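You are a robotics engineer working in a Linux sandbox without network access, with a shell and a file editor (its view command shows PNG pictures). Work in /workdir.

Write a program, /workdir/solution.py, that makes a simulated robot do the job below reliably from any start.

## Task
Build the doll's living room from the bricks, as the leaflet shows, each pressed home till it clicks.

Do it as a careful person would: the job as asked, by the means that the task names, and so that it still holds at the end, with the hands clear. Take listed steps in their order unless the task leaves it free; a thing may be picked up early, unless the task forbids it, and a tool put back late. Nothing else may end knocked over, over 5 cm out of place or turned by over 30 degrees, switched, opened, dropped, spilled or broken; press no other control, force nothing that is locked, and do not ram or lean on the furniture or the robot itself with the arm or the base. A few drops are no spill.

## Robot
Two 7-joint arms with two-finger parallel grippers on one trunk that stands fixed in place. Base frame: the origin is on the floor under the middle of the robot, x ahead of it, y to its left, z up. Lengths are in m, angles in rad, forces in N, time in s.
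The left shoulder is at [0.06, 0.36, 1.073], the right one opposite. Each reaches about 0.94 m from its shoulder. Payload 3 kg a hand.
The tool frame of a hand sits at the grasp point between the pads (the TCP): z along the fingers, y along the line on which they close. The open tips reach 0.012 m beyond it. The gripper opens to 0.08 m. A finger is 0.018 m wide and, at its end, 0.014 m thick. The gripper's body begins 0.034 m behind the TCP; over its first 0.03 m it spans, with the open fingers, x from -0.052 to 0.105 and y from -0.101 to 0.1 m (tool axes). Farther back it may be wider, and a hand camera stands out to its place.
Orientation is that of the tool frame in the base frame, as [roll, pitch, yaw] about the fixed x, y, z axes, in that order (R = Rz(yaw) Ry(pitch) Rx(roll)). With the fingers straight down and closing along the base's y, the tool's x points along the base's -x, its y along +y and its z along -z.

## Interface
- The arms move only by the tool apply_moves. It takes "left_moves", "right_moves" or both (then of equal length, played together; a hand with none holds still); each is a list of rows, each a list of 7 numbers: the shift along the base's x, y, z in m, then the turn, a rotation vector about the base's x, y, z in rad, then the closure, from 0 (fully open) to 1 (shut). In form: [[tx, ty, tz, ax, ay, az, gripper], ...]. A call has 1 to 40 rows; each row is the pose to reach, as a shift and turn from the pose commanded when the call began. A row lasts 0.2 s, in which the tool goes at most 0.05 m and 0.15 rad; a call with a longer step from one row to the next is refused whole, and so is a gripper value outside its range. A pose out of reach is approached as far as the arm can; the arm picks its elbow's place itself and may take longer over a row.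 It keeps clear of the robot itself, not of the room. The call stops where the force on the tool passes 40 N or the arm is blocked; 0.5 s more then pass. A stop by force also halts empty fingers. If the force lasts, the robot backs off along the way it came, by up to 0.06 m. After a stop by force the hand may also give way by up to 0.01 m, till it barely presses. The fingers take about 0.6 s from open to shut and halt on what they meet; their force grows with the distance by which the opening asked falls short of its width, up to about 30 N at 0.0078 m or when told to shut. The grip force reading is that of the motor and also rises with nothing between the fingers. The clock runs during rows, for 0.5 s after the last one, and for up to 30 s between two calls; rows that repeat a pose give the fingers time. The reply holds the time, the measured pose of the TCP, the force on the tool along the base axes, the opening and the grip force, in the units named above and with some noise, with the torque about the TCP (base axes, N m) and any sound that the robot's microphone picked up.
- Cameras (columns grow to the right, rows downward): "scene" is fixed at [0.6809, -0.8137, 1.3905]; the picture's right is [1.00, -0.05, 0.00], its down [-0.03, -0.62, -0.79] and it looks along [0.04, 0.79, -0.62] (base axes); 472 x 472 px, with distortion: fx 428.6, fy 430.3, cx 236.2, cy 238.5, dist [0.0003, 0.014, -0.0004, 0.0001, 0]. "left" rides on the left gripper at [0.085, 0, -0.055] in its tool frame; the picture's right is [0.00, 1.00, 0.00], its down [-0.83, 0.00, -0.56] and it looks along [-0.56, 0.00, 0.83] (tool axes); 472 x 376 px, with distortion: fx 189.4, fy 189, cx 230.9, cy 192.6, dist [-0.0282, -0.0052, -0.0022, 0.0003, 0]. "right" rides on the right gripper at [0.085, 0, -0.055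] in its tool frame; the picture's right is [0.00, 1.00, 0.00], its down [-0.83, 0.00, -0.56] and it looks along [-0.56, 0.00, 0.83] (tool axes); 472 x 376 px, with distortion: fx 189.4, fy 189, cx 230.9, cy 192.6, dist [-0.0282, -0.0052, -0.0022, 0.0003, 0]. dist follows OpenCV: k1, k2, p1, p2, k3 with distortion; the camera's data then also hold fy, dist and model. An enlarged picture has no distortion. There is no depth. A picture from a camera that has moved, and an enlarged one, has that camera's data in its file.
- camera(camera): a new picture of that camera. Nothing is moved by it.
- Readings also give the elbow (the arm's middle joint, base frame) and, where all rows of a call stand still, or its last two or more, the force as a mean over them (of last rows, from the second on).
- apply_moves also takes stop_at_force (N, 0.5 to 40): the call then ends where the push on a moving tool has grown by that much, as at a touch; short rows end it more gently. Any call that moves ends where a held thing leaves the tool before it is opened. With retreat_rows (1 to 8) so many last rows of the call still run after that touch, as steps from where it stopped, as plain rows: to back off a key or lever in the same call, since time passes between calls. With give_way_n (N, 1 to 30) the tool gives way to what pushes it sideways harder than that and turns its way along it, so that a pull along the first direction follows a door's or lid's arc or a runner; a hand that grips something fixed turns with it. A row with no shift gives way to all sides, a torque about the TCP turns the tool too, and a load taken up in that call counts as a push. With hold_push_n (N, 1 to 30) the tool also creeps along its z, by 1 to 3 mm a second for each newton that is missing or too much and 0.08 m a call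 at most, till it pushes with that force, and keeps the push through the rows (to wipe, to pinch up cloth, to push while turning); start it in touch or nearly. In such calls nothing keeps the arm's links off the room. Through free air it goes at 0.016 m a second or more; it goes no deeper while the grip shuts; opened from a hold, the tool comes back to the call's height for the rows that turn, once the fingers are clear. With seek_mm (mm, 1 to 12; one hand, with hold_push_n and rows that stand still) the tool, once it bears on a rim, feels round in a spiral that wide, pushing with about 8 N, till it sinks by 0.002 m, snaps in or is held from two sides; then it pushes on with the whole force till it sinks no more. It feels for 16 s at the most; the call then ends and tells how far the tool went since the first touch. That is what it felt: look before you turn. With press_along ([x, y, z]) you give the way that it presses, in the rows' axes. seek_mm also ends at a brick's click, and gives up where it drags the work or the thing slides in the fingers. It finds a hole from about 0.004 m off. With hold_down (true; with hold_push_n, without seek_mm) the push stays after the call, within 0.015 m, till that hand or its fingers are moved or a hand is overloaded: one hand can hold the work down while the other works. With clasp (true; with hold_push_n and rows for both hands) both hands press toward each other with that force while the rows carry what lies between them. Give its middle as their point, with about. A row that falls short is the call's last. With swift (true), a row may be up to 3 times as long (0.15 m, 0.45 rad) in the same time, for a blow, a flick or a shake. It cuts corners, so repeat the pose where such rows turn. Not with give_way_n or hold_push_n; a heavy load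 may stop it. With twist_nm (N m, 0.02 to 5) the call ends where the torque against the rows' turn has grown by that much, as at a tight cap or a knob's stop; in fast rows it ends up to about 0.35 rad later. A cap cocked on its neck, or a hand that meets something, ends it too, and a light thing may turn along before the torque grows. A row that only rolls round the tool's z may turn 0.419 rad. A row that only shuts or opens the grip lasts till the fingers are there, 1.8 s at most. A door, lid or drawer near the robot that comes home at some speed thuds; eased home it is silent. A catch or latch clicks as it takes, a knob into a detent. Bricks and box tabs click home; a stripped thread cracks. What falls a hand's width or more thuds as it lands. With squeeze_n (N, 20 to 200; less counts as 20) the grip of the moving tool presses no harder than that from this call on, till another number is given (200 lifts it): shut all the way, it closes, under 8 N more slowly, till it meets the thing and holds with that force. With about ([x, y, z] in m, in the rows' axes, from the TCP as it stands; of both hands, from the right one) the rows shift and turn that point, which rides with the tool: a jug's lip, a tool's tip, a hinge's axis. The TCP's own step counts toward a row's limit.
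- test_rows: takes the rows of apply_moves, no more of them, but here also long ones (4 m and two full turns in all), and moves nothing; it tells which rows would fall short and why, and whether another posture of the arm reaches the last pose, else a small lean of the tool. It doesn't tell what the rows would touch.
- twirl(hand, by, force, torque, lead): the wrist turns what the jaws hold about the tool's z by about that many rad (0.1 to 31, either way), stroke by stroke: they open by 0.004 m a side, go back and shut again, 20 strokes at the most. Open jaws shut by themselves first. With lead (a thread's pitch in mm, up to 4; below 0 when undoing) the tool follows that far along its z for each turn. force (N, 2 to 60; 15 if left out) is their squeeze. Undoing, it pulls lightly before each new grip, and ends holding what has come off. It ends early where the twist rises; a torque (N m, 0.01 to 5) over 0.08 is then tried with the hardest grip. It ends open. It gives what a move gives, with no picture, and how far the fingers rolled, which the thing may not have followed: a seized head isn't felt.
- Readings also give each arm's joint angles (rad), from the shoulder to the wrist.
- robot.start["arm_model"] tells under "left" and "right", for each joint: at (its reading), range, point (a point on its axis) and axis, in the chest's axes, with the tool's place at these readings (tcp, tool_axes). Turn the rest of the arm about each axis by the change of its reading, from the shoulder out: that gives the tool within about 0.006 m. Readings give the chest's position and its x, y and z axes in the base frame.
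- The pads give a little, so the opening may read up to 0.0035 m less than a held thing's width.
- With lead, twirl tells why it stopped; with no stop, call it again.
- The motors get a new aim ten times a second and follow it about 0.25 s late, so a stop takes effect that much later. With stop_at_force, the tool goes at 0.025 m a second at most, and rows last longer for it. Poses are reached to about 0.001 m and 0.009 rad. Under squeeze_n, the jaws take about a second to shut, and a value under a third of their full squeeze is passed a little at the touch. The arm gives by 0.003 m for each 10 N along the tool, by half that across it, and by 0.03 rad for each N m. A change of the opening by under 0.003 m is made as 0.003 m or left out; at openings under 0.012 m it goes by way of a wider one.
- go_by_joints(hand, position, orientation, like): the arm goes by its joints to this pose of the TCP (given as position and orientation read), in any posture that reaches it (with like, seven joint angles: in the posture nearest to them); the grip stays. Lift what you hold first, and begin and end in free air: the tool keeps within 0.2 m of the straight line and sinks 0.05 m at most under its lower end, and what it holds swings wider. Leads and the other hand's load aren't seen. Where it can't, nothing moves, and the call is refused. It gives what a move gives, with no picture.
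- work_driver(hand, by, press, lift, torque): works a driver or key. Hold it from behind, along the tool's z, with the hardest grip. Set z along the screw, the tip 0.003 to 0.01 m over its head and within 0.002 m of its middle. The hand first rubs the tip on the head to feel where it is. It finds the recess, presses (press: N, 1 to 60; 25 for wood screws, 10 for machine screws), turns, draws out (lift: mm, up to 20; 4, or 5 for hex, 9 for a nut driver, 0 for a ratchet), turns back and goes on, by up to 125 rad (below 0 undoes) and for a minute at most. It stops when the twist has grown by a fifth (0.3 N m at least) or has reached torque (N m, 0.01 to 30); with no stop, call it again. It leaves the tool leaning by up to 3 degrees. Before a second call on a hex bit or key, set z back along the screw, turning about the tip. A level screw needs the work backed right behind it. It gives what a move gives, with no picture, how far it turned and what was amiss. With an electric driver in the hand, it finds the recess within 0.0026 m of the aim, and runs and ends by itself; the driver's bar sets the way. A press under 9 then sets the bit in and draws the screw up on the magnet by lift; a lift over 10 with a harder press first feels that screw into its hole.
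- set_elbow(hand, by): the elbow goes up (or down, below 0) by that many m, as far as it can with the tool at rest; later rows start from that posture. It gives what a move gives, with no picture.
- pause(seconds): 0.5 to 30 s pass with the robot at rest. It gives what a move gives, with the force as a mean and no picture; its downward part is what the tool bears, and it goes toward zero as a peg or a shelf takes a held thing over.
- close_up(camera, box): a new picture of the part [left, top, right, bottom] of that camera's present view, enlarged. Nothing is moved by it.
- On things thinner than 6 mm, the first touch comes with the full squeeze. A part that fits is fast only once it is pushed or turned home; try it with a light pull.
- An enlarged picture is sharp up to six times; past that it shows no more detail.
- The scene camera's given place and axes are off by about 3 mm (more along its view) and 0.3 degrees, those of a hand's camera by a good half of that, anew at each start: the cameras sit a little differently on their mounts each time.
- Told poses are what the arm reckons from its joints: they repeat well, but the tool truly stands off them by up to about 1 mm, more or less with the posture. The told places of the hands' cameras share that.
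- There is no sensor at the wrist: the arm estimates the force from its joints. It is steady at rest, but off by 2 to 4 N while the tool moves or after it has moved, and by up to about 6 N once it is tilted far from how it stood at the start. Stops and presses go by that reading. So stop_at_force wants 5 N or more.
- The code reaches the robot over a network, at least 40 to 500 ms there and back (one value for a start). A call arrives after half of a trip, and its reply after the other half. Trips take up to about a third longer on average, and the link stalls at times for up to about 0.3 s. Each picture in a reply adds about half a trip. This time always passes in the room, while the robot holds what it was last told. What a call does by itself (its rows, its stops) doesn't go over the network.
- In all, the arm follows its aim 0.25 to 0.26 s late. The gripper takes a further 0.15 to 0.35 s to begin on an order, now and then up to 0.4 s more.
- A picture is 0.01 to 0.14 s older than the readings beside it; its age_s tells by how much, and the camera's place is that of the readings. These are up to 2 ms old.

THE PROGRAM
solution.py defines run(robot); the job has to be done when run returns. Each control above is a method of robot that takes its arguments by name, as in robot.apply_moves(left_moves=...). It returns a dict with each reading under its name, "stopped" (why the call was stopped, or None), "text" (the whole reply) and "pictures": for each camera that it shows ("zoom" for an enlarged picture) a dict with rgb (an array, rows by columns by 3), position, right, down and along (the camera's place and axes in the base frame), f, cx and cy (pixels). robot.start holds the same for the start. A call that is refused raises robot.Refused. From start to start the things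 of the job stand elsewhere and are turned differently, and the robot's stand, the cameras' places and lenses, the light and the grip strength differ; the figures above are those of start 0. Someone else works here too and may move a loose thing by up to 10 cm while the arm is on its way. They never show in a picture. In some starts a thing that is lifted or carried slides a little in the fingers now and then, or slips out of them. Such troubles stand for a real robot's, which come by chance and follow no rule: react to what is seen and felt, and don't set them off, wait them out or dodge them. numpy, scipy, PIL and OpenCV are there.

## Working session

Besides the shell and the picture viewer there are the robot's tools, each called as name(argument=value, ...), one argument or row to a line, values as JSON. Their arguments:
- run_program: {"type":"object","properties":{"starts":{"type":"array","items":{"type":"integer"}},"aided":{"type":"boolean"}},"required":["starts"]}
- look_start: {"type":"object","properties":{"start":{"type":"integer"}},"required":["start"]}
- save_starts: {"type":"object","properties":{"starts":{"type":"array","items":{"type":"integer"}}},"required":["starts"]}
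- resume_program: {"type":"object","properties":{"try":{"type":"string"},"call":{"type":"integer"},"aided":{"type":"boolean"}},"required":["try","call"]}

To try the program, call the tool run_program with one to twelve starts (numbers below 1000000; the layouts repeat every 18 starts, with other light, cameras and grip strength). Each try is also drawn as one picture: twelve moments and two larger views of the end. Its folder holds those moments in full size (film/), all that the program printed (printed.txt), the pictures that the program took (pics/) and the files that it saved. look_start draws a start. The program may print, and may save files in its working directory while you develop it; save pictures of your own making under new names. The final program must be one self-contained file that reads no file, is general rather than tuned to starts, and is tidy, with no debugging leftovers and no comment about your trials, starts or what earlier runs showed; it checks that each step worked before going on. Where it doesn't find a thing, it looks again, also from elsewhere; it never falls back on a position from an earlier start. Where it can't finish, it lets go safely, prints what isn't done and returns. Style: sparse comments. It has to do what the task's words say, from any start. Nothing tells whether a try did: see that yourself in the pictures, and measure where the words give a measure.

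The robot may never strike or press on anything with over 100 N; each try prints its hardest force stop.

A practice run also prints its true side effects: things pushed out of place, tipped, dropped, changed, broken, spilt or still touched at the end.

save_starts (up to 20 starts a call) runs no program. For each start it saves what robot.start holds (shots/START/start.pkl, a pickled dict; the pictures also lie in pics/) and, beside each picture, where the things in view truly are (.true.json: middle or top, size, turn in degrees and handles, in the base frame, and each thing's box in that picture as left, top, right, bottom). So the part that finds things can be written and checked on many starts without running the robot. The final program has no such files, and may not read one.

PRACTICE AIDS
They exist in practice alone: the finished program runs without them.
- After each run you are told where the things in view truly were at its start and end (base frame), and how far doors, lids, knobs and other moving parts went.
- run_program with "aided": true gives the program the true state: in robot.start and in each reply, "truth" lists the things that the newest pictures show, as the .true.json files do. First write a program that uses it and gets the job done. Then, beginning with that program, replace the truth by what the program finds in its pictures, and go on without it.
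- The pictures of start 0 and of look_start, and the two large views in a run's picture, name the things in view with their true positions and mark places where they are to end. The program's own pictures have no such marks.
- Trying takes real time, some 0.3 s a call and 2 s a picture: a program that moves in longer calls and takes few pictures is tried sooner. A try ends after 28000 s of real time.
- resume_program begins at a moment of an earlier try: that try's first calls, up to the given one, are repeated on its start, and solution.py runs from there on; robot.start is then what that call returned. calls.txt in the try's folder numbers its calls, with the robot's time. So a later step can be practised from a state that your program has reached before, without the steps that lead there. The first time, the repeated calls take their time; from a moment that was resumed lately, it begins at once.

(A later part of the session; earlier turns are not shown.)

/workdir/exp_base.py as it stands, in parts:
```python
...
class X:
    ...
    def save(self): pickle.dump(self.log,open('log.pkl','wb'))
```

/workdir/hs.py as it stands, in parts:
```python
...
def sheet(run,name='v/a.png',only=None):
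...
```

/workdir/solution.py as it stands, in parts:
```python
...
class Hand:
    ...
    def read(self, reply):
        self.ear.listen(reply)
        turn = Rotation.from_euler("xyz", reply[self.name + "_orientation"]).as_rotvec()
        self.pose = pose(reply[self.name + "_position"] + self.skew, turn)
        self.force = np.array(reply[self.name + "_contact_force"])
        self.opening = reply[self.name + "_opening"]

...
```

run_program(
  starts=[500,501,502,503,504,505,506,507,508,509,510,511],
)

```text
start 500: the program ran to its end; ended at 1013 s after 600 calls; force stops 0; side effects: none; picture: runs/024_start500/film.png
truly, at the start (base frame, m): beige base plate middle [0.75, 0.062, 0.751], turned -92.0 degrees; red two-by-three brick middle [0.883, 0.424, 0.758], turned -92.0 degrees; red two-by-three brick middle [0.761, 0.424, 0.758], turned 90.0 degrees; red two-by-three brick middle [0.747, -0.109, 0.758], turned 86.0 degrees; red two-by-three brick middle [0.681, -0.296, 0.758], turned 87.0 degrees; red two-by-three brick middle [0.812, -0.111, 0.758], turned -92.0 degrees; red two-by-three brick middle [0.756, 0.349, 0.758], turned -90.0 degrees; blue two-by-two building tile middle [0.821, 0.357, 0.749], turned 86.0 degrees; white two-by-two building tile middle [0.743, -0.178, 0.749], turned -88.0 degrees; white two-by-two building tile middle [0.808, -0.255, 0.749], turned -95.0 degrees; blue two-by-two building tile middle [0.691, 0.25, 0.749], turned 88.0 degrees; red one-by-four brick middle [0.684, 0.328, 0.758], turned 88.0 degrees; red one-by-four brick middle [0.686, 0.423, 0.758], turned 89.0 degrees; red two-by-three brick middle [0.819, 0.425, 0.758], turned 92.0 degrees; red two-by-three brick middle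 [0.805, -0.186, 0.758], turned -90.0 degrees; white two-by-two brick middle [0.884, 0.355, 0.758], turned 89.0 degrees
truly, at the end (base frame, m): beige base plate middle [0.733, 0.059, 0.751], turned -93.0 degrees; red two-by-three brick middle [0.777, 0.137, 0.783], turned -3.0 degrees; red two-by-three brick middle [0.775, 0.105, 0.764], turned 177.0 degrees; red two-by-three brick middle [0.768, -0.023, 0.764], turned -3.0 degrees; red two-by-three brick middle [0.77, 0.009, 0.764], turned -3.0 degrees; red two-by-three brick middle [0.768, -0.023, 0.783], turned -3.0 degrees; red two-by-three brick middle [0.777, 0.137, 0.764], turned -3.0 degrees; blue two-by-two building tile middle [0.767, 0.105, 0.775], turned -3.0 degrees; white two-by-two building tile middle [0.765, 0.073, 0.775], turned -93.0 degrees; white two-by-two building tile middle [0.764, 0.042, 0.775], turned 177.0 degrees; blue two-by-two building tile middle [0.762, 0.01, 0.775], turned 87.0 degrees; red one-by-four brick middle [0.787, 0.024, 0.783], turned 87.0 degrees; red one-by-four brick middle [0.79, 0.088, 0.783], turned 87.0 degrees; red two-by-three brick middle [0.773, 0.073, 0.764], turned -3.0 degrees; red two-by-three brick middle [0.772, 0.041, 0.764], turned -3.0 degrees; white two-by-two brick middle [0.703, 0.109, 0.764], turned 87.0 degrees
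the living room is built

start 501: the program ran to its end; ended at 959 s after 555 calls; force stops 0; side effects: none; picture: runs/024_start501/film.png
truly, at the start (base frame, m): beige base plate middle [0.748, -0.067, 0.751], turned -88.0 degrees; red two-by-three brick middle [0.856, 0.303, 0.758], turned -88.0 degrees; red two-by-three brick middle [0.735, 0.295, 0.758], turned 94.0 degrees; red two-by-three brick middle [0.757, -0.238, 0.758], turned 90.0 degrees; red two-by-three brick middle [0.705, -0.428, 0.758], turned 91.0 degrees; red two-by-three brick middle [0.822, -0.236, 0.758], turned -88.0 degrees; red two-by-three brick middle [0.734, 0.22, 0.758], turned -87.0 degrees; blue two-by-two building tile middle [0.799, 0.232, 0.749], turned 90.0 degrees; white two-by-two building tile middle [0.758, -0.307, 0.749], turned -84.0 degrees; white two-by-two building tile middle [0.828, -0.38, 0.749], turned -92.0 degrees; blue two-by-two building tile middle [0.676, 0.116, 0.749], turned 92.0 degrees; red one-by-four brick middle [0.664, 0.194, 0.758], turned 92.0 degrees; red one-by-four brick middle [0.66, 0.288, 0.758], turned 93.0 degrees; red two-by-three brick middle [0.792, 0.3, 0.758], turned 96.0 degrees; red two-by-three brick middle [0.821, -0.311, 0.758], turned -86.0 degrees; white two-by-two brick middle [0.862, 0.235, 0.758], turned 93.0 degrees
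truly, at the end (base frame, m): beige base plate middle [0.717, -0.041, 0.751], turned -85.0 degrees; red two-by-three brick middle [0.75, 0.042, 0.783], turned 5.0 degrees; red two-by-three brick middle [0.753, 0.01, 0.764], turned -175.0 degrees; red two-by-three brick middle [0.758, -0.053, 0.764], turned -175.0 degrees; red two-by-three brick middle [0.763, -0.117, 0.783], turned -175.0 degrees; red two-by-three brick middle [0.763, -0.117, 0.764], turned 5.0 degrees; red two-by-three brick middle [0.75, 0.042, 0.764], turned 5.0 degrees; blue two-by-two building tile middle [0.745, 0.01, 0.775], turned 5.0 degrees; white two-by-two building tile middle [0.747, -0.022, 0.775], turned -85.0 degrees; white two-by-two building tile middle [0.75, -0.054, 0.775], turned -175.0 degrees; blue two-by-two building tile middle [0.753, -0.086, 0.775], turned 95.0 degrees; red one-by-four brick middle [0.775, -0.068, 0.783], turned 95.0 degrees; red one-by-four brick middle [0.77, -0.004, 0.783], turned 95.0 degrees; red two-by-three brick middle [0.755, -0.021, 0.764], turned 5.0 degrees; red two-by-three brick middle [0.761, -0.085, 0.764], turned 5.0 degrees; white two-by-two brick middle [0.681, 0.004, 0.764], turned 95.0 degrees
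the living room is built

start 502: the program ran to its end; ended at 1066 s after 619 calls; force stops 0; side effects: none; picture: runs/024_start502/film.png
truly, at the start (base frame, m): beige base plate middle [0.748, -0.027, 0.751], turned -88.0 degrees; red two-by-three brick middle [0.852, 0.345, 0.758], turned -88.0 degrees; red two-by-three brick middle [0.731, 0.336, 0.758], turned 95.0 degrees; red two-by-three brick middle [0.758, -0.197, 0.758], turned 90.0 degrees; red two-by-three brick middle [0.708, -0.388, 0.758], turned 92.0 degrees; red two-by-three brick middle [0.823, -0.194, 0.758], turned -88.0 degrees; red two-by-three brick middle [0.731, 0.26, 0.758], turned -86.0 degrees; blue two-by-two building tile middle [0.796, 0.273, 0.749], turned 91.0 degrees; white two-by-two building tile middle [0.76, -0.267, 0.749], turned -83.0 degrees; white two-by-two building tile middle [0.831, -0.338, 0.749], turned -91.0 degrees; blue two-by-two building tile middle [0.674, 0.156, 0.749], turned 93.0 degrees; red one-by-four brick middle [0.661, 0.234, 0.758], turned 93.0 degrees; red one-by-four brick middle [0.656, 0.328, 0.758], turned 94.0 degrees; red two-by-three brick middle [0.788, 0.341, 0.758], turned 97.0 degrees; red two-by-three brick middle [0.822, -0.269, 0.758], turned -86.0 degrees; white two-by-two brick middle [0.858, 0.276, 0.758], turned 93.0 degrees
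truly, at the end (base frame, m): beige base plate middle [0.738, -0.014, 0.751], turned -86.0 degrees; red two-by-three brick middle [0.772, 0.069, 0.783], turned 3.0 degrees; red two-by-three brick middle [0.774, 0.037, 0.764], turned -176.0 degrees; red two-by-three brick middle [0.778, -0.027, 0.764], turned -176.0 degrees; red two-by-three brick middle [0.782, -0.091, 0.783], turned -176.0 degrees; red two-by-three brick middle [0.782, -0.091, 0.764], turned 4.0 degrees; red two-by-three brick middle [0.773, 0.069, 0.764], turned 3.0 degrees; blue two-by-two building tile middle [0.766, 0.036, 0.775], turned 3.0 degrees; white two-by-two building tile middle [0.769, 0.004, 0.775], turned -87.0 degrees; white two-by-two building tile middle [0.771, -0.028, 0.775], turned -176.0 degrees; blue two-by-two building tile middle [0.772, -0.059, 0.775], turned 94.0 degrees; red one-by-four brick middle [0.795, -0.042, 0.783], turned 94.0 degrees; red one-by-four brick middle [0.791, 0.022, 0.783], turned 93.0 degrees; red two-by-three brick middle [0.776, 0.005, 0.764], turned 4.0 degrees; red two-by-three brick middle [0.78, -0.059, 0.764], turned 4.0 degrees; white two-by-two brick middle [0.703, 0.032, 0.764], turned 94.0 degrees
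trying again: the blue tile does not go onto its studs
the living room is built

start 503: the program ran to its end; ended at 1168 s after 582 calls; force stops 0; side effects: none; picture: runs/024_start503/film.png
truly, at the start (base frame, m): beige base plate middle [0.736, 0.062, 0.751], turned -90.0 degrees; red two-by-three brick middle [0.853, 0.429, 0.758], turned -90.0 degrees; red two-by-three brick middle [0.731, 0.424, 0.758], turned 93.0 degrees; red two-by-three brick middle [0.74, -0.109, 0.758], turned 89.0 degrees; red two-by-three brick middle [0.683, -0.298, 0.758], turned 90.0 degrees; red two-by-three brick middle [0.805, -0.108, 0.758], turned -90.0 degrees; red two-by-three brick middle [0.729, 0.349, 0.758], turned -88.0 degrees; blue two-by-two building tile middle [0.794, 0.359, 0.749], turned 89.0 degrees; white two-by-two building tile middle [0.74, -0.178, 0.749], turned -85.0 degrees; white two-by-two building tile middle [0.808, -0.252, 0.749], turned -93.0 degrees; blue two-by-two building tile middle [0.668, 0.247, 0.749], turned 91.0 degrees; red one-by-four brick middle [0.658, 0.325, 0.758], turned 91.0 degrees; red one-by-four brick middle [0.656, 0.419, 0.758], turned 92.0 degrees; red two-by-three brick middle [0.788, 0.428, 0.758], turned 95.0 degrees; red two-by-three brick middle [0.802, -0.183, 0.758], turned -88.0 degrees; white two-by-two brick middle [0.857, 0.361, 0.758], turned 91.0 degrees
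truly, at the end (base frame, m): beige base plate middle [0.734, 0.068, 0.751], turned -92.0 degrees; red two-by-three brick middle [0.776, 0.147, 0.783], turned -2.0 degrees; red two-by-three brick middle [0.775, 0.115, 0.764], turned 178.0 degrees; red two-by-three brick middle [0.774, 0.051, 0.764], turned 178.0 degrees; red two-by-three brick middle [0.772, -0.013, 0.783], turned -2.0 degrees; red two-by-three brick middle [0.773, 0.019, 0.764], turned 178.0 degrees; red two-by-three brick middle [0.776, 0.147, 0.764], turned 178.0 degrees; blue two-by-two building tile middle [0.767, 0.115, 0.775], turned -1.0 degrees; white two-by-two building tile middle [0.767, 0.083, 0.775], turned -92.0 degrees; white two-by-two building tile middle [0.766, 0.051, 0.775], turned 178.0 degrees; blue two-by-two building tile middle [0.765, 0.019, 0.775], turned 88.0 degrees; red one-by-four brick middle [0.789, 0.035, 0.783], turned 88.0 degrees; red one-by-four brick middle [0.791, 0.098, 0.783], turned 88.0 degrees; red two-by-three brick middle [0.774, 0.083, 0.764], turned -2.0 degrees; red two-by-three brick middle [0.772, -0.013, 0.764], turned -2.0 degrees; white two-by-two brick middle [0.703, 0.117, 0.764], turned 88.0 degrees
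trying again: stopped in row 5 (left hand): the held thing left the tool; the commanded pose is now the measured one
the living room is built

start 504: the program ran to its end; ended at 1260 s after 577 calls; force stops 0; side effects: none; picture: runs/024_start504/film.png
truly, at the start (base frame, m): beige base plate middle [0.751, -0.018, 0.751], turned -88.0 degrees; red two-by-three brick middle [0.859, 0.352, 0.758], turned -88.0 degrees; red two-by-three brick middle [0.738, 0.344, 0.758], turned 94.0 degrees; red two-by-three brick middle [0.759, -0.189, 0.758], turned 90.0 degrees; red two-by-three brick middle [0.707, -0.38, 0.758], turned 91.0 degrees; red two-by-three brick middle [0.824, -0.187, 0.758], turned -88.0 degrees; red two-by-three brick middle [0.737, 0.268, 0.758], turned -87.0 degrees; blue two-by-two building tile middle [0.802, 0.281, 0.749], turned 90.0 degrees; white two-by-two building tile middle [0.76, -0.258, 0.749], turned -84.0 degrees; white two-by-two building tile middle [0.831, -0.331, 0.749], turned -92.0 degrees; blue two-by-two building tile middle [0.679, 0.165, 0.749], turned 92.0 degrees; red one-by-four brick middle [0.667, 0.243, 0.758], turned 92.0 degrees; red one-by-four brick middle [0.663, 0.337, 0.758], turned 93.0 degrees; red two-by-three brick middle [0.795, 0.349, 0.758], turned 96.0 degrees; red two-by-three brick middle [0.823, -0.262, 0.758], turned -86.0 degrees; white two-by-two brick middle [0.865, 0.283, 0.758], turned 93.0 degrees
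truly, at the end (base frame, m): beige base plate middle [0.734, -0.022, 0.751], turned -91.0 degrees; red two-by-three brick middle [0.775, 0.057, 0.783], turned -1.0 degrees; red two-by-three brick middle [0.775, 0.057, 0.764], turned 179.0 degrees; red two-by-three brick middle [0.773, -0.039, 0.764], turned 179.0 degrees; red two-by-three brick middle [0.772, -0.103, 0.783], turned 179.0 degrees; red two-by-three brick middle [0.772, -0.103, 0.764], turned -1.0 degrees; red two-by-three brick middle [0.774, 0.025, 0.764], turned -1.0 degrees; blue two-by-two building tile middle [0.766, 0.026, 0.775], turned -1.0 degrees; white two-by-two building tile middle [0.766, -0.006, 0.775], turned -91.0 degrees; white two-by-two building tile middle [0.765, -0.038, 0.775], turned 179.0 degrees; blue two-by-two building tile middle [0.765, -0.07, 0.775], turned 89.0 degrees; red one-by-four brick middle [0.789, -0.055, 0.783], turned 89.0 degrees; red one-by-four brick middle [0.79, 0.009, 0.783], turned 89.0 degrees; red two-by-three brick middle [0.774, -0.007, 0.764], turned -1.0 degrees; red two-by-three brick middle [0.773, -0.071, 0.764], turned -1.0 degrees; white two-by-two brick middle [0.702, 0.027, 0.764], turned 89.0 degrees
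the living room is built

start 505: the program ran to its end; ended at 952 s after 580 calls; force stops 0; side effects: none; picture: runs/024_start505/film.png
truly, at the start (base frame, m): beige base plate middle [0.759, -0.029, 0.751], turned -89.0 degrees; red two-by-three brick middle [0.87, 0.34, 0.758], turned -89.0 degrees; red two-by-three brick middle [0.749, 0.334, 0.758], turned 94.0 degrees; red two-by-three brick middle [0.765, -0.199, 0.758], turned 89.0 degrees; red two-by-three brick middle [0.711, -0.39, 0.758], turned 91.0 degrees; red two-by-three brick middle [0.831, -0.198, 0.758], turned -89.0 degrees; red two-by-three brick middle [0.747, 0.258, 0.758], turned -87.0 degrees; blue two-by-two building tile middle [0.812, 0.27, 0.749], turned 90.0 degrees; white two-by-two building tile middle [0.766, -0.269, 0.749], turned -85.0 degrees; white two-by-two building tile middle [0.836, -0.342, 0.749], turned -92.0 degrees; blue two-by-two building tile middle [0.688, 0.155, 0.749], turned 92.0 degrees; red one-by-four brick middle [0.677, 0.233, 0.758], turned 92.0 degrees; red one-by-four brick middle [0.673, 0.328, 0.758], turned 93.0 degrees; red two-by-three brick middle [0.806, 0.338, 0.758], turned 96.0 degrees; red two-by-three brick middle [0.828, -0.273, 0.758], turned -87.0 degrees; white two-by-two brick middle [0.875, 0.272, 0.758], turned 92.0 degrees
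truly, at the end (base frame, m): beige base plate middle [0.74, -0.024, 0.751], turned -90.0 degrees; red two-by-three brick middle [0.779, 0.057, 0.783], turned 0.0 degrees; red two-by-three brick middle [0.78, 0.057, 0.764], turned -180.0 degrees; red two-by-three brick middle [0.78, -0.039, 0.764], turned -180.0 degrees; red two-by-three brick middle [0.78, -0.071, 0.764], turned -180.0 degrees; red two-by-three brick middle [0.78, -0.103, 0.783], turned 0.0 degrees; red two-by-three brick middle [0.78, 0.025, 0.764], turned 0.0 degrees; blue two-by-two building tile middle [0.772, 0.025, 0.775], turned 0.0 degrees; white two-by-two building tile middle [0.772, -0.007, 0.775], turned -90.0 degrees; white two-by-two building tile middle [0.772, -0.039, 0.775], turned -180.0 degrees; blue two-by-two building tile middle [0.772, -0.071, 0.775], turned 91.0 degrees; red one-by-four brick middle [0.796, -0.055, 0.783], turned 90.0 degrees; red one-by-four brick middle [0.796, 0.009, 0.783], turned 90.0 degrees; red two-by-three brick middle [0.78, -0.007, 0.764], turned 0.0 degrees; red two-by-three brick middle [0.78, -0.103, 0.764], turned 0.0 degrees; white two-by-two brick middle [0.708, 0.024, 0.764], turned 90.0 degrees
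the living room is built

start 506: the program ran to its end; ended at 951 s after 600 calls; force stops 0; side effects: none; picture: runs/024_start506/film.png
truly, at the start (base frame, m): beige base plate middle [0.76, -0.017, 0.751], turned -89.0 degrees; red two-by-three brick middle [0.875, 0.351, 0.758], turned -89.0 degrees; red two-by-three brick middle [0.753, 0.345, 0.758], turned 93.0 degrees; red two-by-three brick middle [0.766, -0.188, 0.758], turned 89.0 degrees; red two-by-three brick middle [0.71, -0.378, 0.758], turned 90.0 degrees; red two-by-three brick middle [0.831, -0.187, 0.758], turned -89.0 degrees; red two-by-three brick middle [0.751, 0.27, 0.758], turned -88.0 degrees; blue two-by-two building tile middle [0.816, 0.281, 0.749], turned 89.0 degrees; white two-by-two building tile middle [0.766, -0.257, 0.749], turned -85.0 degrees; white two-by-two building tile middle [0.835, -0.331, 0.749], turned -93.0 degrees; blue two-by-two building tile middle [0.691, 0.167, 0.749], turned 91.0 degrees; red one-by-four brick middle [0.68, 0.246, 0.758], turned 91.0 degrees; red one-by-four brick middle [0.678, 0.34, 0.758], turned 92.0 degrees; red two-by-three brick middle [0.81, 0.349, 0.758], turned 95.0 degrees; red two-by-three brick middle [0.828, -0.262, 0.758], turned -87.0 degrees; white two-by-two brick middle [0.879, 0.282, 0.758], turned 92.0 degrees
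truly, at the end (base frame, m): beige base plate middle [0.753, 0.0, 0.751], turned -90.0 degrees; red two-by-three brick middle [0.792, 0.08, 0.783], turned 0.0 degrees; red two-by-three brick middle [0.792, 0.08, 0.764], turned -180.0 degrees; red two-by-three brick middle [0.793, -0.016, 0.764], turned -180.0 degrees; red two-by-three brick middle [0.793, -0.048, 0.764], turned -180.0 degrees; red two-by-three brick middle [0.793, -0.08, 0.764], turned -180.0 degrees; red two-by-three brick middle [0.792, 0.048, 0.764], turned 0.0 degrees; blue two-by-two building tile middle [0.784, 0.048, 0.775], turned 0.0 degrees; white two-by-two building tile middle [0.785, 0.016, 0.775], turned -90.0 degrees; white two-by-two building tile middle [0.785, -0.016, 0.775], turned -180.0 degrees; blue two-by-two building tile middle [0.785, -0.048, 0.775], turned 90.0 degrees; red one-by-four brick middle [0.809, -0.031, 0.783], turned 90.0 degrees; red one-by-four brick middle [0.808, 0.033, 0.783], turned 90.0 degrees; red two-by-three brick middle [0.793, 0.016, 0.764], turned 0.0 degrees; red two-by-three brick middle [0.793, -0.08, 0.783], turned -180.0 degrees; white two-by-two brick middle [0.72, 0.048, 0.764], turned 90.0 degrees
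trying again: the red 2x3 brick can't be gripped
the living room is built

start 507: the program ran to its end; ended at 1010 s after 575 calls; force stops 0; side effects: none; picture: runs/024_start507/film.png
truly, at the start (base frame, m): beige base plate middle [0.76, -0.007, 0.751], turned -89.0 degrees; red two-by-three brick middle [0.873, 0.362, 0.758], turned -89.0 degrees; red two-by-three brick middle [0.751, 0.356, 0.758], turned 93.0 degrees; red two-by-three brick middle [0.767, -0.177, 0.758], turned 89.0 degrees; red two-by-three brick middle [0.712, -0.367, 0.758], turned 91.0 degrees; red two-by-three brick middle [0.832, -0.176, 0.758], turned -89.0 degrees; red two-by-three brick middle [0.75, 0.28, 0.758], turned -87.0 degrees; blue two-by-two building tile middle [0.815, 0.292, 0.749], turned 89.0 degrees; white two-by-two building tile middle [0.767, -0.247, 0.749], turned -85.0 degrees; white two-by-two building tile middle [0.837, -0.32, 0.749], turned -92.0 degrees; blue two-by-two building tile middle [0.691, 0.177, 0.749], turned 92.0 degrees; red one-by-four brick middle [0.679, 0.256, 0.758], turned 91.0 degrees; red one-by-four brick middle [0.676, 0.35, 0.758], turned 93.0 degrees; red two-by-three brick middle [0.809, 0.36, 0.758], turned 95.0 degrees; red two-by-three brick middle [0.829, -0.251, 0.758], turned -87.0 degrees; white two-by-two brick middle [0.877, 0.293, 0.758], turned 92.0 degrees
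truly, at the end (base frame, m): beige base plate middle [0.752, -0.001, 0.751], turned -88.0 degrees; red two-by-three brick middle [0.788, 0.081, 0.783], turned 2.0 degrees; red two-by-three brick middle [0.79, 0.049, 0.764], turned -178.0 degrees; red two-by-three brick middle [0.793, -0.015, 0.764], turned -177.0 degrees; red two-by-three brick middle [0.795, -0.079, 0.764], turned -177.0 degrees; red two-by-three brick middle [0.795, -0.079, 0.783], turned -178.0 degrees; red two-by-three brick middle [0.788, 0.081, 0.764], turned 2.0 degrees; blue two-by-two building tile middle [0.782, 0.049, 0.775], turned 2.0 degrees; white two-by-two building tile middle [0.783, 0.017, 0.775], turned -88.0 degrees; white two-by-two building tile middle [0.785, -0.015, 0.775], turned -177.0 degrees; blue two-by-two building tile middle [0.786, -0.047, 0.775], turned 93.0 degrees; red one-by-four brick middle [0.809, -0.03, 0.783], turned 93.0 degrees; red one-by-four brick middle [0.807, 0.034, 0.783], turned 92.0 degrees; red two-by-three brick middle [0.791, 0.017, 0.764], turned 2.0 degrees; red two-by-three brick middle [0.794, -0.047, 0.764], turned 3.0 degrees; white two-by-two brick middle [0.718, 0.046, 0.764], turned 92.0 degrees
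the living room is built

start 508: the program ran to its end; ended at 1115 s after 628 calls; force stops 0; side effects: none; picture: runs/024_start508/film.png
truly, at the start (base frame, m): beige base plate middle [0.749, -0.016, 0.751], turned -94.0 degrees; red two-by-three brick middle [0.891, 0.342, 0.758], turned -94.0 degrees; red two-by-three brick middle [0.77, 0.346, 0.758], turned 89.0 degrees; red two-by-three brick middle [0.741, -0.187, 0.758], turned 85.0 degrees; red two-by-three brick middle [0.671, -0.372, 0.758], turned 86.0 degrees; red two-by-three brick middle [0.806, -0.191, 0.758], turned -94.0 degrees; red two-by-three brick middle [0.762, 0.271, 0.758], turned -92.0 degrees; blue two-by-two building tile middle [0.828, 0.277, 0.749], turned 85.0 degrees; white two-by-two building tile middle [0.736, -0.256, 0.749], turned -89.0 degrees; white two-by-two building tile middle [0.799, -0.335, 0.749], turned -97.0 degrees; blue two-by-two building tile middle [0.694, 0.173, 0.749], turned 87.0 degrees; red one-by-four brick middle [0.69, 0.252, 0.758], turned 87.0 degrees; red one-by-four brick middle [0.694, 0.346, 0.758], turned 88.0 degrees; red two-by-three brick middle [0.827, 0.345, 0.758], turned 91.0 degrees; red two-by-three brick middle [0.798, -0.265, 0.758], turned -92.0 degrees; white two-by-two brick middle [0.89, 0.273, 0.758], turned 87.0 degrees
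truly, at the end (base frame, m): beige base plate middle [0.749, -0.011, 0.751], turned -94.0 degrees; red two-by-three brick middle [0.795, 0.066, 0.783], turned -4.0 degrees; red two-by-three brick middle [0.792, 0.034, 0.764], turned 176.0 degrees; red two-by-three brick middle [0.788, -0.03, 0.764], turned 176.0 degrees; red two-by-three brick middle [0.783, -0.094, 0.783], turned -4.0 degrees; red two-by-three brick middle [0.783, -0.094, 0.764], turned 176.0 degrees; red two-by-three brick middle [0.795, 0.066, 0.764], turned 176.0 degrees; blue two-by-two building tile middle [0.784, 0.035, 0.775], turned -4.0 degrees; white two-by-two building tile middle [0.782, 0.003, 0.775], turned -94.0 degrees; white two-by-two building tile middle [0.78, -0.029, 0.775], turned 176.0 degrees; blue two-by-two building tile middle [0.778, -0.061, 0.775], turned 86.0 degrees; red one-by-four brick middle [0.803, -0.047, 0.783], turned 86.0 degrees; red one-by-four brick middle [0.807, 0.017, 0.783], turned 86.0 degrees; red two-by-three brick middle [0.79, 0.002, 0.764], turned -4.0 degrees; red two-by-three brick middle [0.786, -0.062, 0.764], turned 176.0 degrees; white two-by-two brick middle [0.721, 0.039, 0.764], turned 86.0 degrees
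trying again: the white tile does not go onto its studs
the living room is built

start 509: the program ran to its end; ended at 1112 s after 613 calls; force stops 0; side effects: none; picture: runs/024_start509/film.png
truly, at the start (base frame, m): beige base plate middle [0.751, -0.057, 0.751], turned -90.0 degrees; red two-by-three brick middle [0.872, 0.31, 0.758], turned -90.0 degrees; red two-by-three brick middle [0.75, 0.306, 0.758], turned 92.0 degrees; red two-by-three brick middle [0.754, -0.227, 0.758], turned 88.0 degrees; red two-by-three brick middle [0.695, -0.416, 0.758], turned 89.0 degrees; red two-by-three brick middle [0.819, -0.227, 0.758], turned -90.0 degrees; red two-by-three brick middle [0.747, 0.23, 0.758], turned -88.0 degrees; blue two-by-two building tile middle [0.812, 0.24, 0.749], turned 88.0 degrees; white two-by-two building tile middle [0.753, -0.297, 0.749], turned -86.0 degrees; white two-by-two building tile middle [0.821, -0.372, 0.749], turned -93.0 degrees; blue two-by-two building tile middle [0.685, 0.129, 0.749], turned 90.0 degrees; red one-by-four brick middle [0.676, 0.208, 0.758], turned 90.0 degrees; red one-by-four brick middle [0.674, 0.302, 0.758], turned 91.0 degrees; red two-by-three brick middle [0.807, 0.309, 0.758], turned 94.0 degrees; red two-by-three brick middle [0.815, -0.302, 0.758], turned -88.0 degrees; white two-by-two brick middle [0.875, 0.241, 0.758], turned 91.0 degrees
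truly, at the end (base frame, m): beige base plate middle [0.725, -0.036, 0.751], turned -89.0 degrees; red two-by-three brick middle [0.764, 0.044, 0.783], turned -179.0 degrees; red two-by-three brick middle [0.764, 0.013, 0.764], turned -179.0 degrees; red two-by-three brick middle [0.765, -0.051, 0.764], turned -179.0 degrees; red two-by-three brick middle [0.766, -0.115, 0.783], turned -179.0 degrees; red two-by-three brick middle [0.766, -0.115, 0.764], turned -179.0 degrees; red two-by-three brick middle [0.764, 0.045, 0.764], turned 1.0 degrees; blue two-by-two building tile middle [0.756, 0.012, 0.775], turned 1.0 degrees; white two-by-two building tile middle [0.757, -0.02, 0.775], turned -89.0 degrees; white two-by-two building tile middle [0.757, -0.052, 0.775], turned -179.0 degrees; blue two-by-two building tile middle [0.758, -0.084, 0.775], turned 91.0 degrees; red one-by-four brick middle [0.782, -0.067, 0.783], turned 91.0 degrees; red one-by-four brick middle [0.781, -0.003, 0.783], turned 91.0 degrees; red two-by-three brick middle [0.765, -0.019, 0.764], turned 1.0 degrees; red two-by-three brick middle [0.766, -0.083, 0.764], turned -179.0 degrees; white two-by-two brick middle [0.692, 0.011, 0.764], turned 91.0 degrees
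trying again: stopped in row 6 (left hand): the held thing left the tool; the commanded pose is now the measured one
trying again: stopped in row 6 (right hand): the held thing left the tool; the commanded pose is now the measured one
the living room is built

start 510: the program ran to its end; ended at 939 s after 566 calls; force stops 0; side effects: none; picture: runs/024_start510/film.png
truly, at the start (base frame, m): beige base plate middle [0.745, -0.046, 0.751], turned -90.0 degrees; red two-by-three brick middle [0.865, 0.32, 0.758], turned -90.0 degrees; red two-by-three brick middle [0.743, 0.316, 0.758], turned 92.0 degrees; red two-by-three brick middle [0.748, -0.217, 0.758], turned 88.0 degrees; red two-by-three brick middle [0.69, -0.406, 0.758], turned 90.0 degrees; red two-by-three brick middle [0.814, -0.217, 0.758], turned -90.0 degrees; red two-by-three brick middle [0.74, 0.241, 0.758], turned -88.0 degrees; blue two-by-two building tile middle [0.805, 0.251, 0.749], turned 88.0 degrees; white two-by-two building tile middle [0.748, -0.287, 0.749], turned -86.0 degrees; white two-by-two building tile middle [0.816, -0.361, 0.749], turned -93.0 degrees; blue two-by-two building tile middle [0.679, 0.139, 0.749], turned 90.0 degrees; red one-by-four brick middle [0.669, 0.217, 0.758], turned 90.0 degrees; red one-by-four brick middle [0.668, 0.312, 0.758], turned 91.0 degrees; red two-by-three brick middle [0.8, 0.319, 0.758], turned 94.0 degrees; red two-by-three brick middle [0.81, -0.292, 0.758], turned -88.0 degrees; white two-by-two brick middle [0.868, 0.252, 0.758], turned 91.0 degrees
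truly, at the end (base frame, m): beige base plate middle [0.732, -0.027, 0.751], turned -91.0 degrees; red two-by-three brick middle [0.773, 0.052, 0.783], turned -1.0 degrees; red two-by-three brick middle [0.773, 0.02, 0.764], turned 179.0 degrees; red two-by-three brick middle [0.771, -0.044, 0.764], turned 179.0 degrees; red two-by-three brick middle [0.77, -0.108, 0.783], turned 179.0 degrees; red two-by-three brick middle [0.77, -0.108, 0.764], turned 179.0 degrees; red two-by-three brick middle [0.773, 0.052, 0.764], turned -1.0 degrees; blue two-by-two building tile middle [0.765, 0.02, 0.775], turned -1.0 degrees; white two-by-two building tile middle [0.764, -0.012, 0.775], turned -91.0 degrees; white two-by-two building tile middle [0.763, -0.044, 0.775], turned 179.0 degrees; blue two-by-two building tile middle [0.763, -0.076, 0.775], turned 89.0 degrees; red one-by-four brick middle [0.787, -0.061, 0.783], turned 89.0 degrees; red one-by-four brick middle [0.788, 0.003, 0.783], turned 89.0 degrees; red two-by-three brick middle [0.772, -0.012, 0.764], turned -1.0 degrees; red two-by-three brick middle [0.771, -0.076, 0.764], turned -1.0 degrees; white two-by-two brick middle [0.701, 0.021, 0.764], turned 89.0 degrees
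trying again: the red 2x3 brick is no longer there
the living room is built

start 511: the program ran to its end; ended at 1057 s after 577 calls; force stops 0; side effects: none; picture: runs/024_start511/film.png
truly, at the start (base frame, m): beige base plate middle [0.765, -0.034, 0.751], turned -91.0 degrees; red two-by-three brick middle [0.892, 0.33, 0.758], turned -91.0 degrees; red two-by-three brick middle [0.771, 0.329, 0.758], turned 91.0 degrees; red two-by-three brick middle [0.764, -0.205, 0.758], turned 87.0 degrees; red two-by-three brick middle [0.702, -0.392, 0.758], turned 88.0 degrees; red two-by-three brick middle [0.829, -0.206, 0.758], turned -91.0 degrees; red two-by-three brick middle [0.766, 0.253, 0.758], turned -90.0 degrees; blue two-by-two building tile middle [0.832, 0.262, 0.749], turned 87.0 degrees; white two-by-two building tile middle [0.762, -0.274, 0.749], turned -87.0 degrees; white two-by-two building tile middle [0.828, -0.35, 0.749], turned -95.0 degrees; blue two-by-two building tile middle [0.703, 0.153, 0.749], turned 89.0 degrees; red one-by-four brick middle [0.694, 0.232, 0.758], turned 89.0 degrees; red one-by-four brick middle [0.695, 0.326, 0.758], turned 90.0 degrees; red two-by-three brick middle [0.828, 0.33, 0.758], turned 93.0 degrees; red two-by-three brick middle [0.824, -0.281, 0.758], turned -89.0 degrees; white two-by-two brick middle [0.894, 0.261, 0.758], turned 90.0 degrees
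truly, at the end (base frame, m): beige base plate middle [0.746, -0.016, 0.751], turned -92.0 degrees; red two-by-three brick middle [0.789, 0.063, 0.783], turned -2.0 degrees; red two-by-three brick middle [0.789, 0.063, 0.764], turned 178.0 degrees; red two-by-three brick middle [0.784, -0.065, 0.764], turned -2.0 degrees; red two-by-three brick middle [0.783, -0.097, 0.783], turned -2.0 degrees; red two-by-three brick middle [0.783, -0.097, 0.764], turned 178.0 degrees; red two-by-three brick middle [0.787, 0.031, 0.764], turned -2.0 degrees; blue two-by-two building tile middle [0.779, 0.031, 0.775], turned -2.0 degrees; white two-by-two building tile middle [0.778, -0.001, 0.775], turned -92.0 degrees; white two-by-two building tile middle [0.777, -0.033, 0.775], turned 178.0 degrees; blue two-by-two building tile middle [0.776, -0.065, 0.775], turned 88.0 degrees; red one-by-four brick middle [0.801, -0.05, 0.783], turned 88.0 degrees; red one-by-four brick middle [0.803, 0.014, 0.783], turned 88.0 degrees; red two-by-three brick middle [0.786, -0.001, 0.764], turned -2.0 degrees; red two-by-three brick middle [0.785, -0.033, 0.764], turned -2.0 degrees; white two-by-two brick middle [0.716, 0.034, 0.764], turned 88.0 degrees
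trying again: the red 2x3 brick is no longer there
the living room is built
```

```bash
cd /workdir && ls runs/024_start500 runs/024_start500/film; cat > endsheet.py <<'E'
import sys,glob
from PIL import Image, ImageDraw
runs=sorted(glob.glob(f'/workdir/runs/{sys.argv[1]}_*'))
ims=[]
for r in runs:
    f=sorted(glob.glob(r+'/pics/*.png'),key=lambda f:int(f.split('/')[-1].split('_')[0]))[-1]
    im=Image.open(f).convert('RGB').resize((420,335)); ImageDraw.Draw(im).text((4,4),r[-3:],fill=(255,255,0)); ims.append(im)
W=4; sheet=Image.new('RGB',(420*W,335*((len(ims)+W-1)//W)))
for i,im in enumerate(ims): sheet.paste(im,(420*(i%W),335*(i//W)))
sheet.save('/workdir/v/a.png')
E
python3 endsheet.py 024; head -c 600 runs/024_start500/calls.txt; for r in runs/024_*; do echo $r $(grep -o "click" $r/calls.txt | wc -l) $(grep -o "pop" $r/calls.txt | wc -l); done
```

```text
runs/024_start500:
calls.txt
film
film.png
pics
printed.txt
solution.py

runs/024_start500/film:
00_0s.png
01_40s.png
02_77s.png
03_112s.png
04_159s.png
05_227s.png
06_355s.png
07_491s.png
08_640s.png
09_750s.png
10_881s.png
11_1013s.png
1 1.7 s apply_moves
2 4.0 s apply_moves
3 6.3 s apply_moves
4 6.4 s camera
5 14.6 s apply_moves
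6 16.9 s apply_moves
7 17.0 s camera
8 24.1 s apply_moves
9 28.7 s apply_moves
10 30.3 s apply_moves
11 30.5 s close_up
12 35.3 s apply_moves
13 35.5 s close_up
14 40.4 s apply_moves
15 40.5 s close_up
16 43.5 s apply_moves
17 46.0 s apply_moves
18 47.4 s apply_moves
19 48.6 s apply_moves
20 48.8 s camera
21 52.1 s apply_moves
22 54.5 s apply_moves
23 57.1 s apply_moves
24 58.5 s apply_moves
25 59.4 s apply_moves
26 59.5 s camera
27 66.1 s apply_moves
28 70.7 s apply_moves
29 72.3 s apply_moves
30 7runs/024_start500 0 0
runs/024_start501 0 0
runs/024_start502 0 0
runs/024_start503 0 0
runs/024_start504 0 0
runs/024_start505 0 0
runs/024_start506 0 0
runs/024_start507 0 0
runs/024_start508 0 0
runs/024_start509 0 0
runs/024_start510 0 0
runs/024_start511 0 0
```

View /workdir/v/a.png

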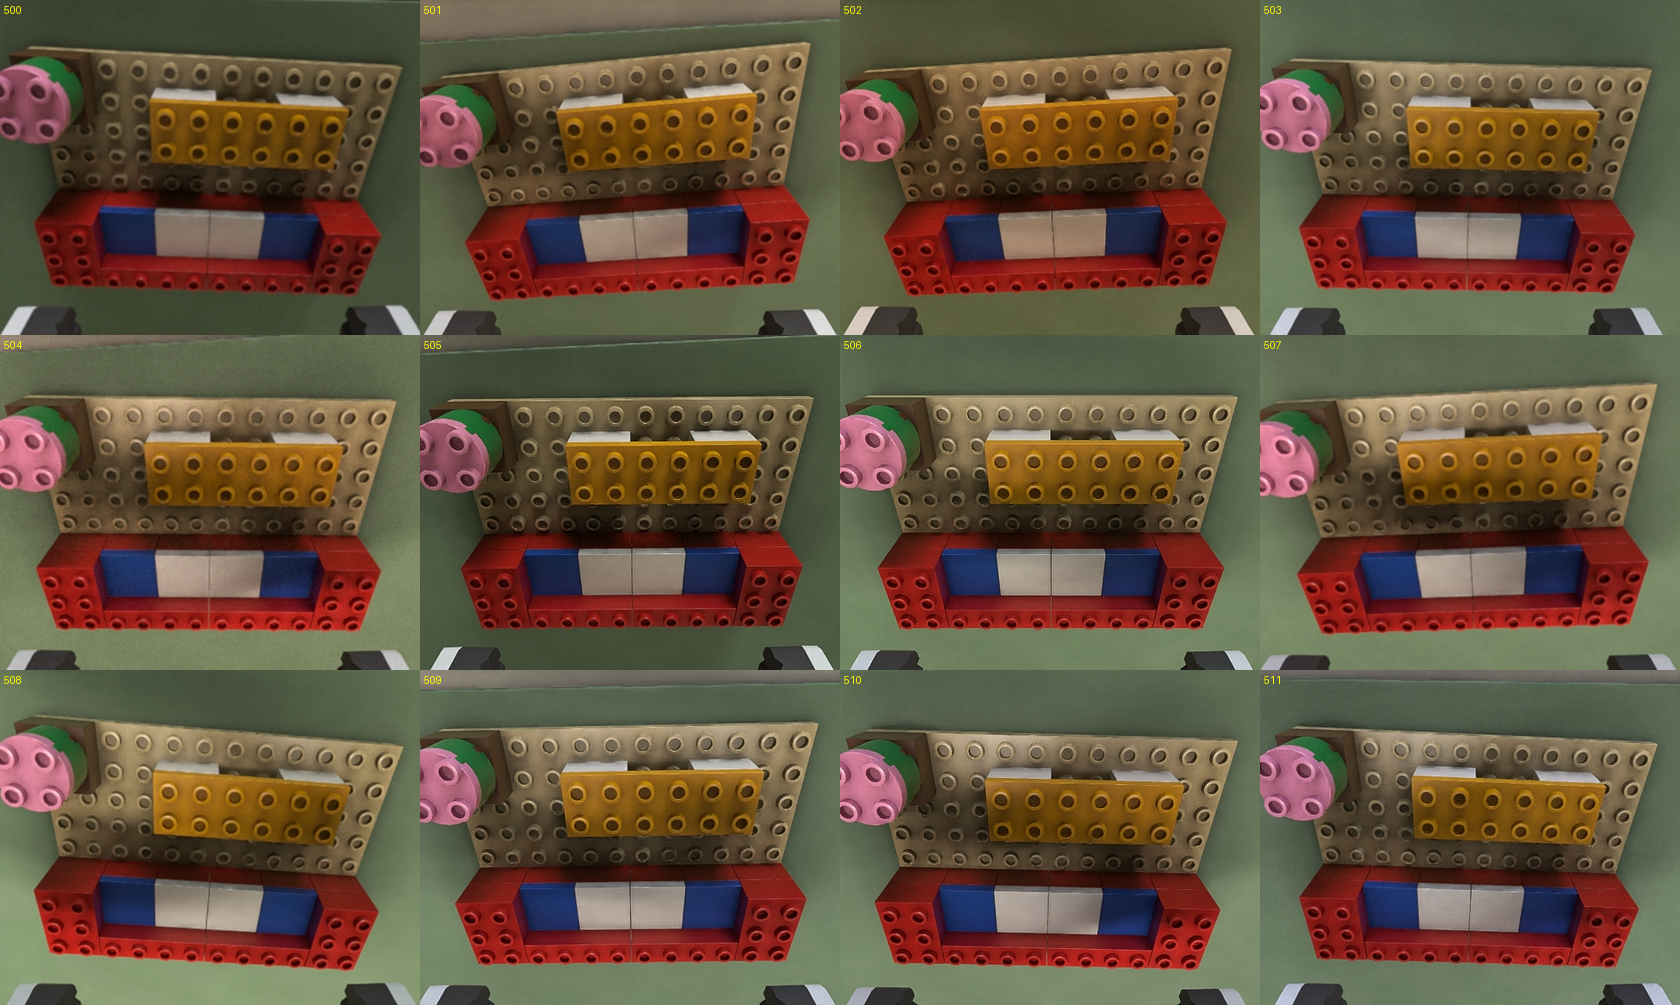

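View /workdir/runs/024_start509/film.png

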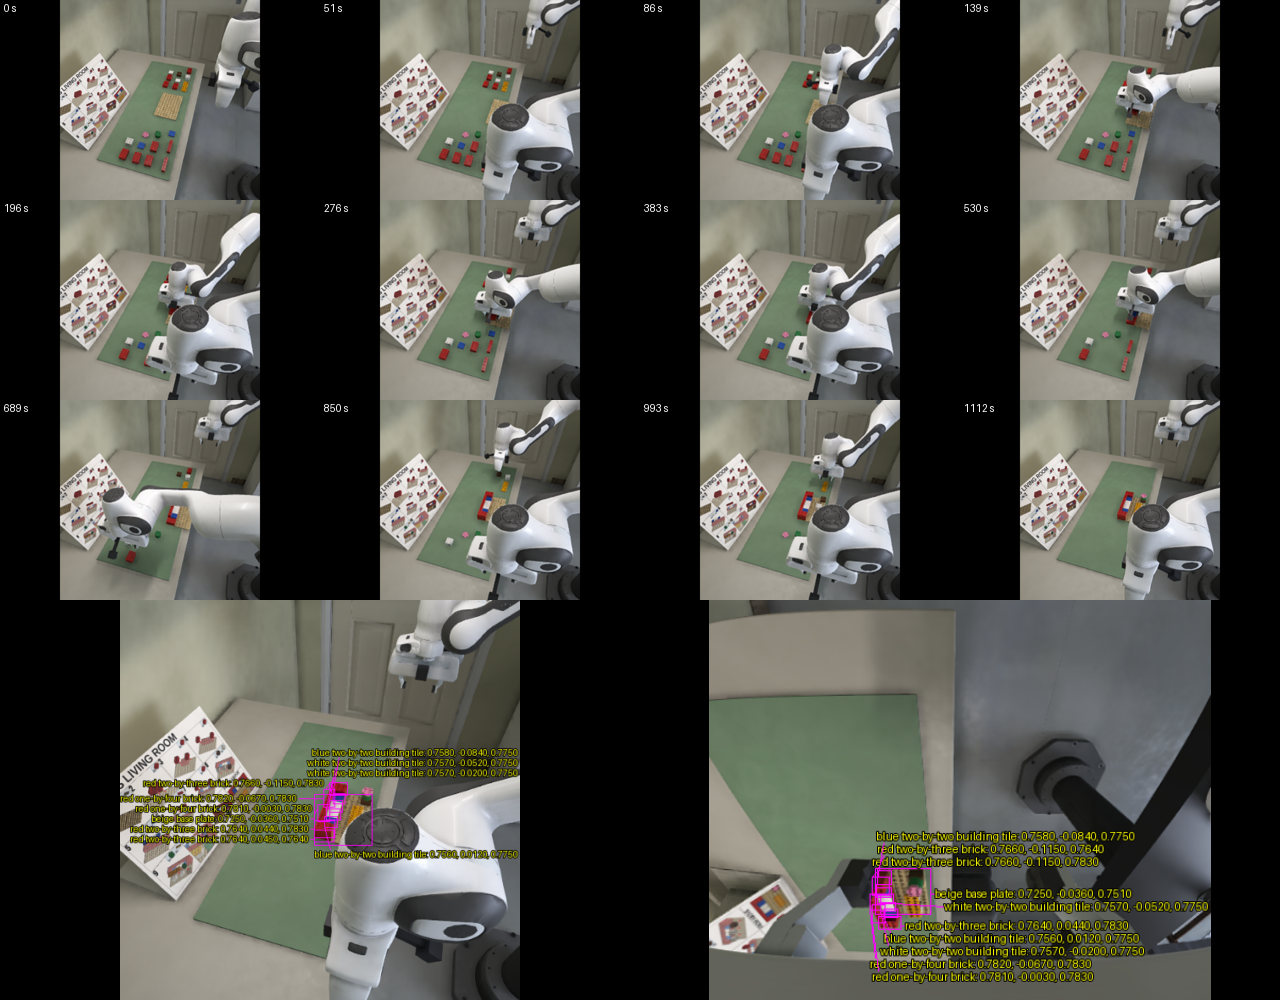

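```bash
cd /workdir && cmp solution.py final_024.py && echo same && wc -l solution.py && grep -nE "open\(|pickle|truth|imwrite|np\.save|np\.load|DEBUG|inject" solution.py | head; python3 -c "import ast;ast.parse(open('solution.py').read());print('ok')"; grep -c '#' solution.py
```

```text
same
2039 solution.py
1934:    def reopen(self, kind, seat):
ok
14
```

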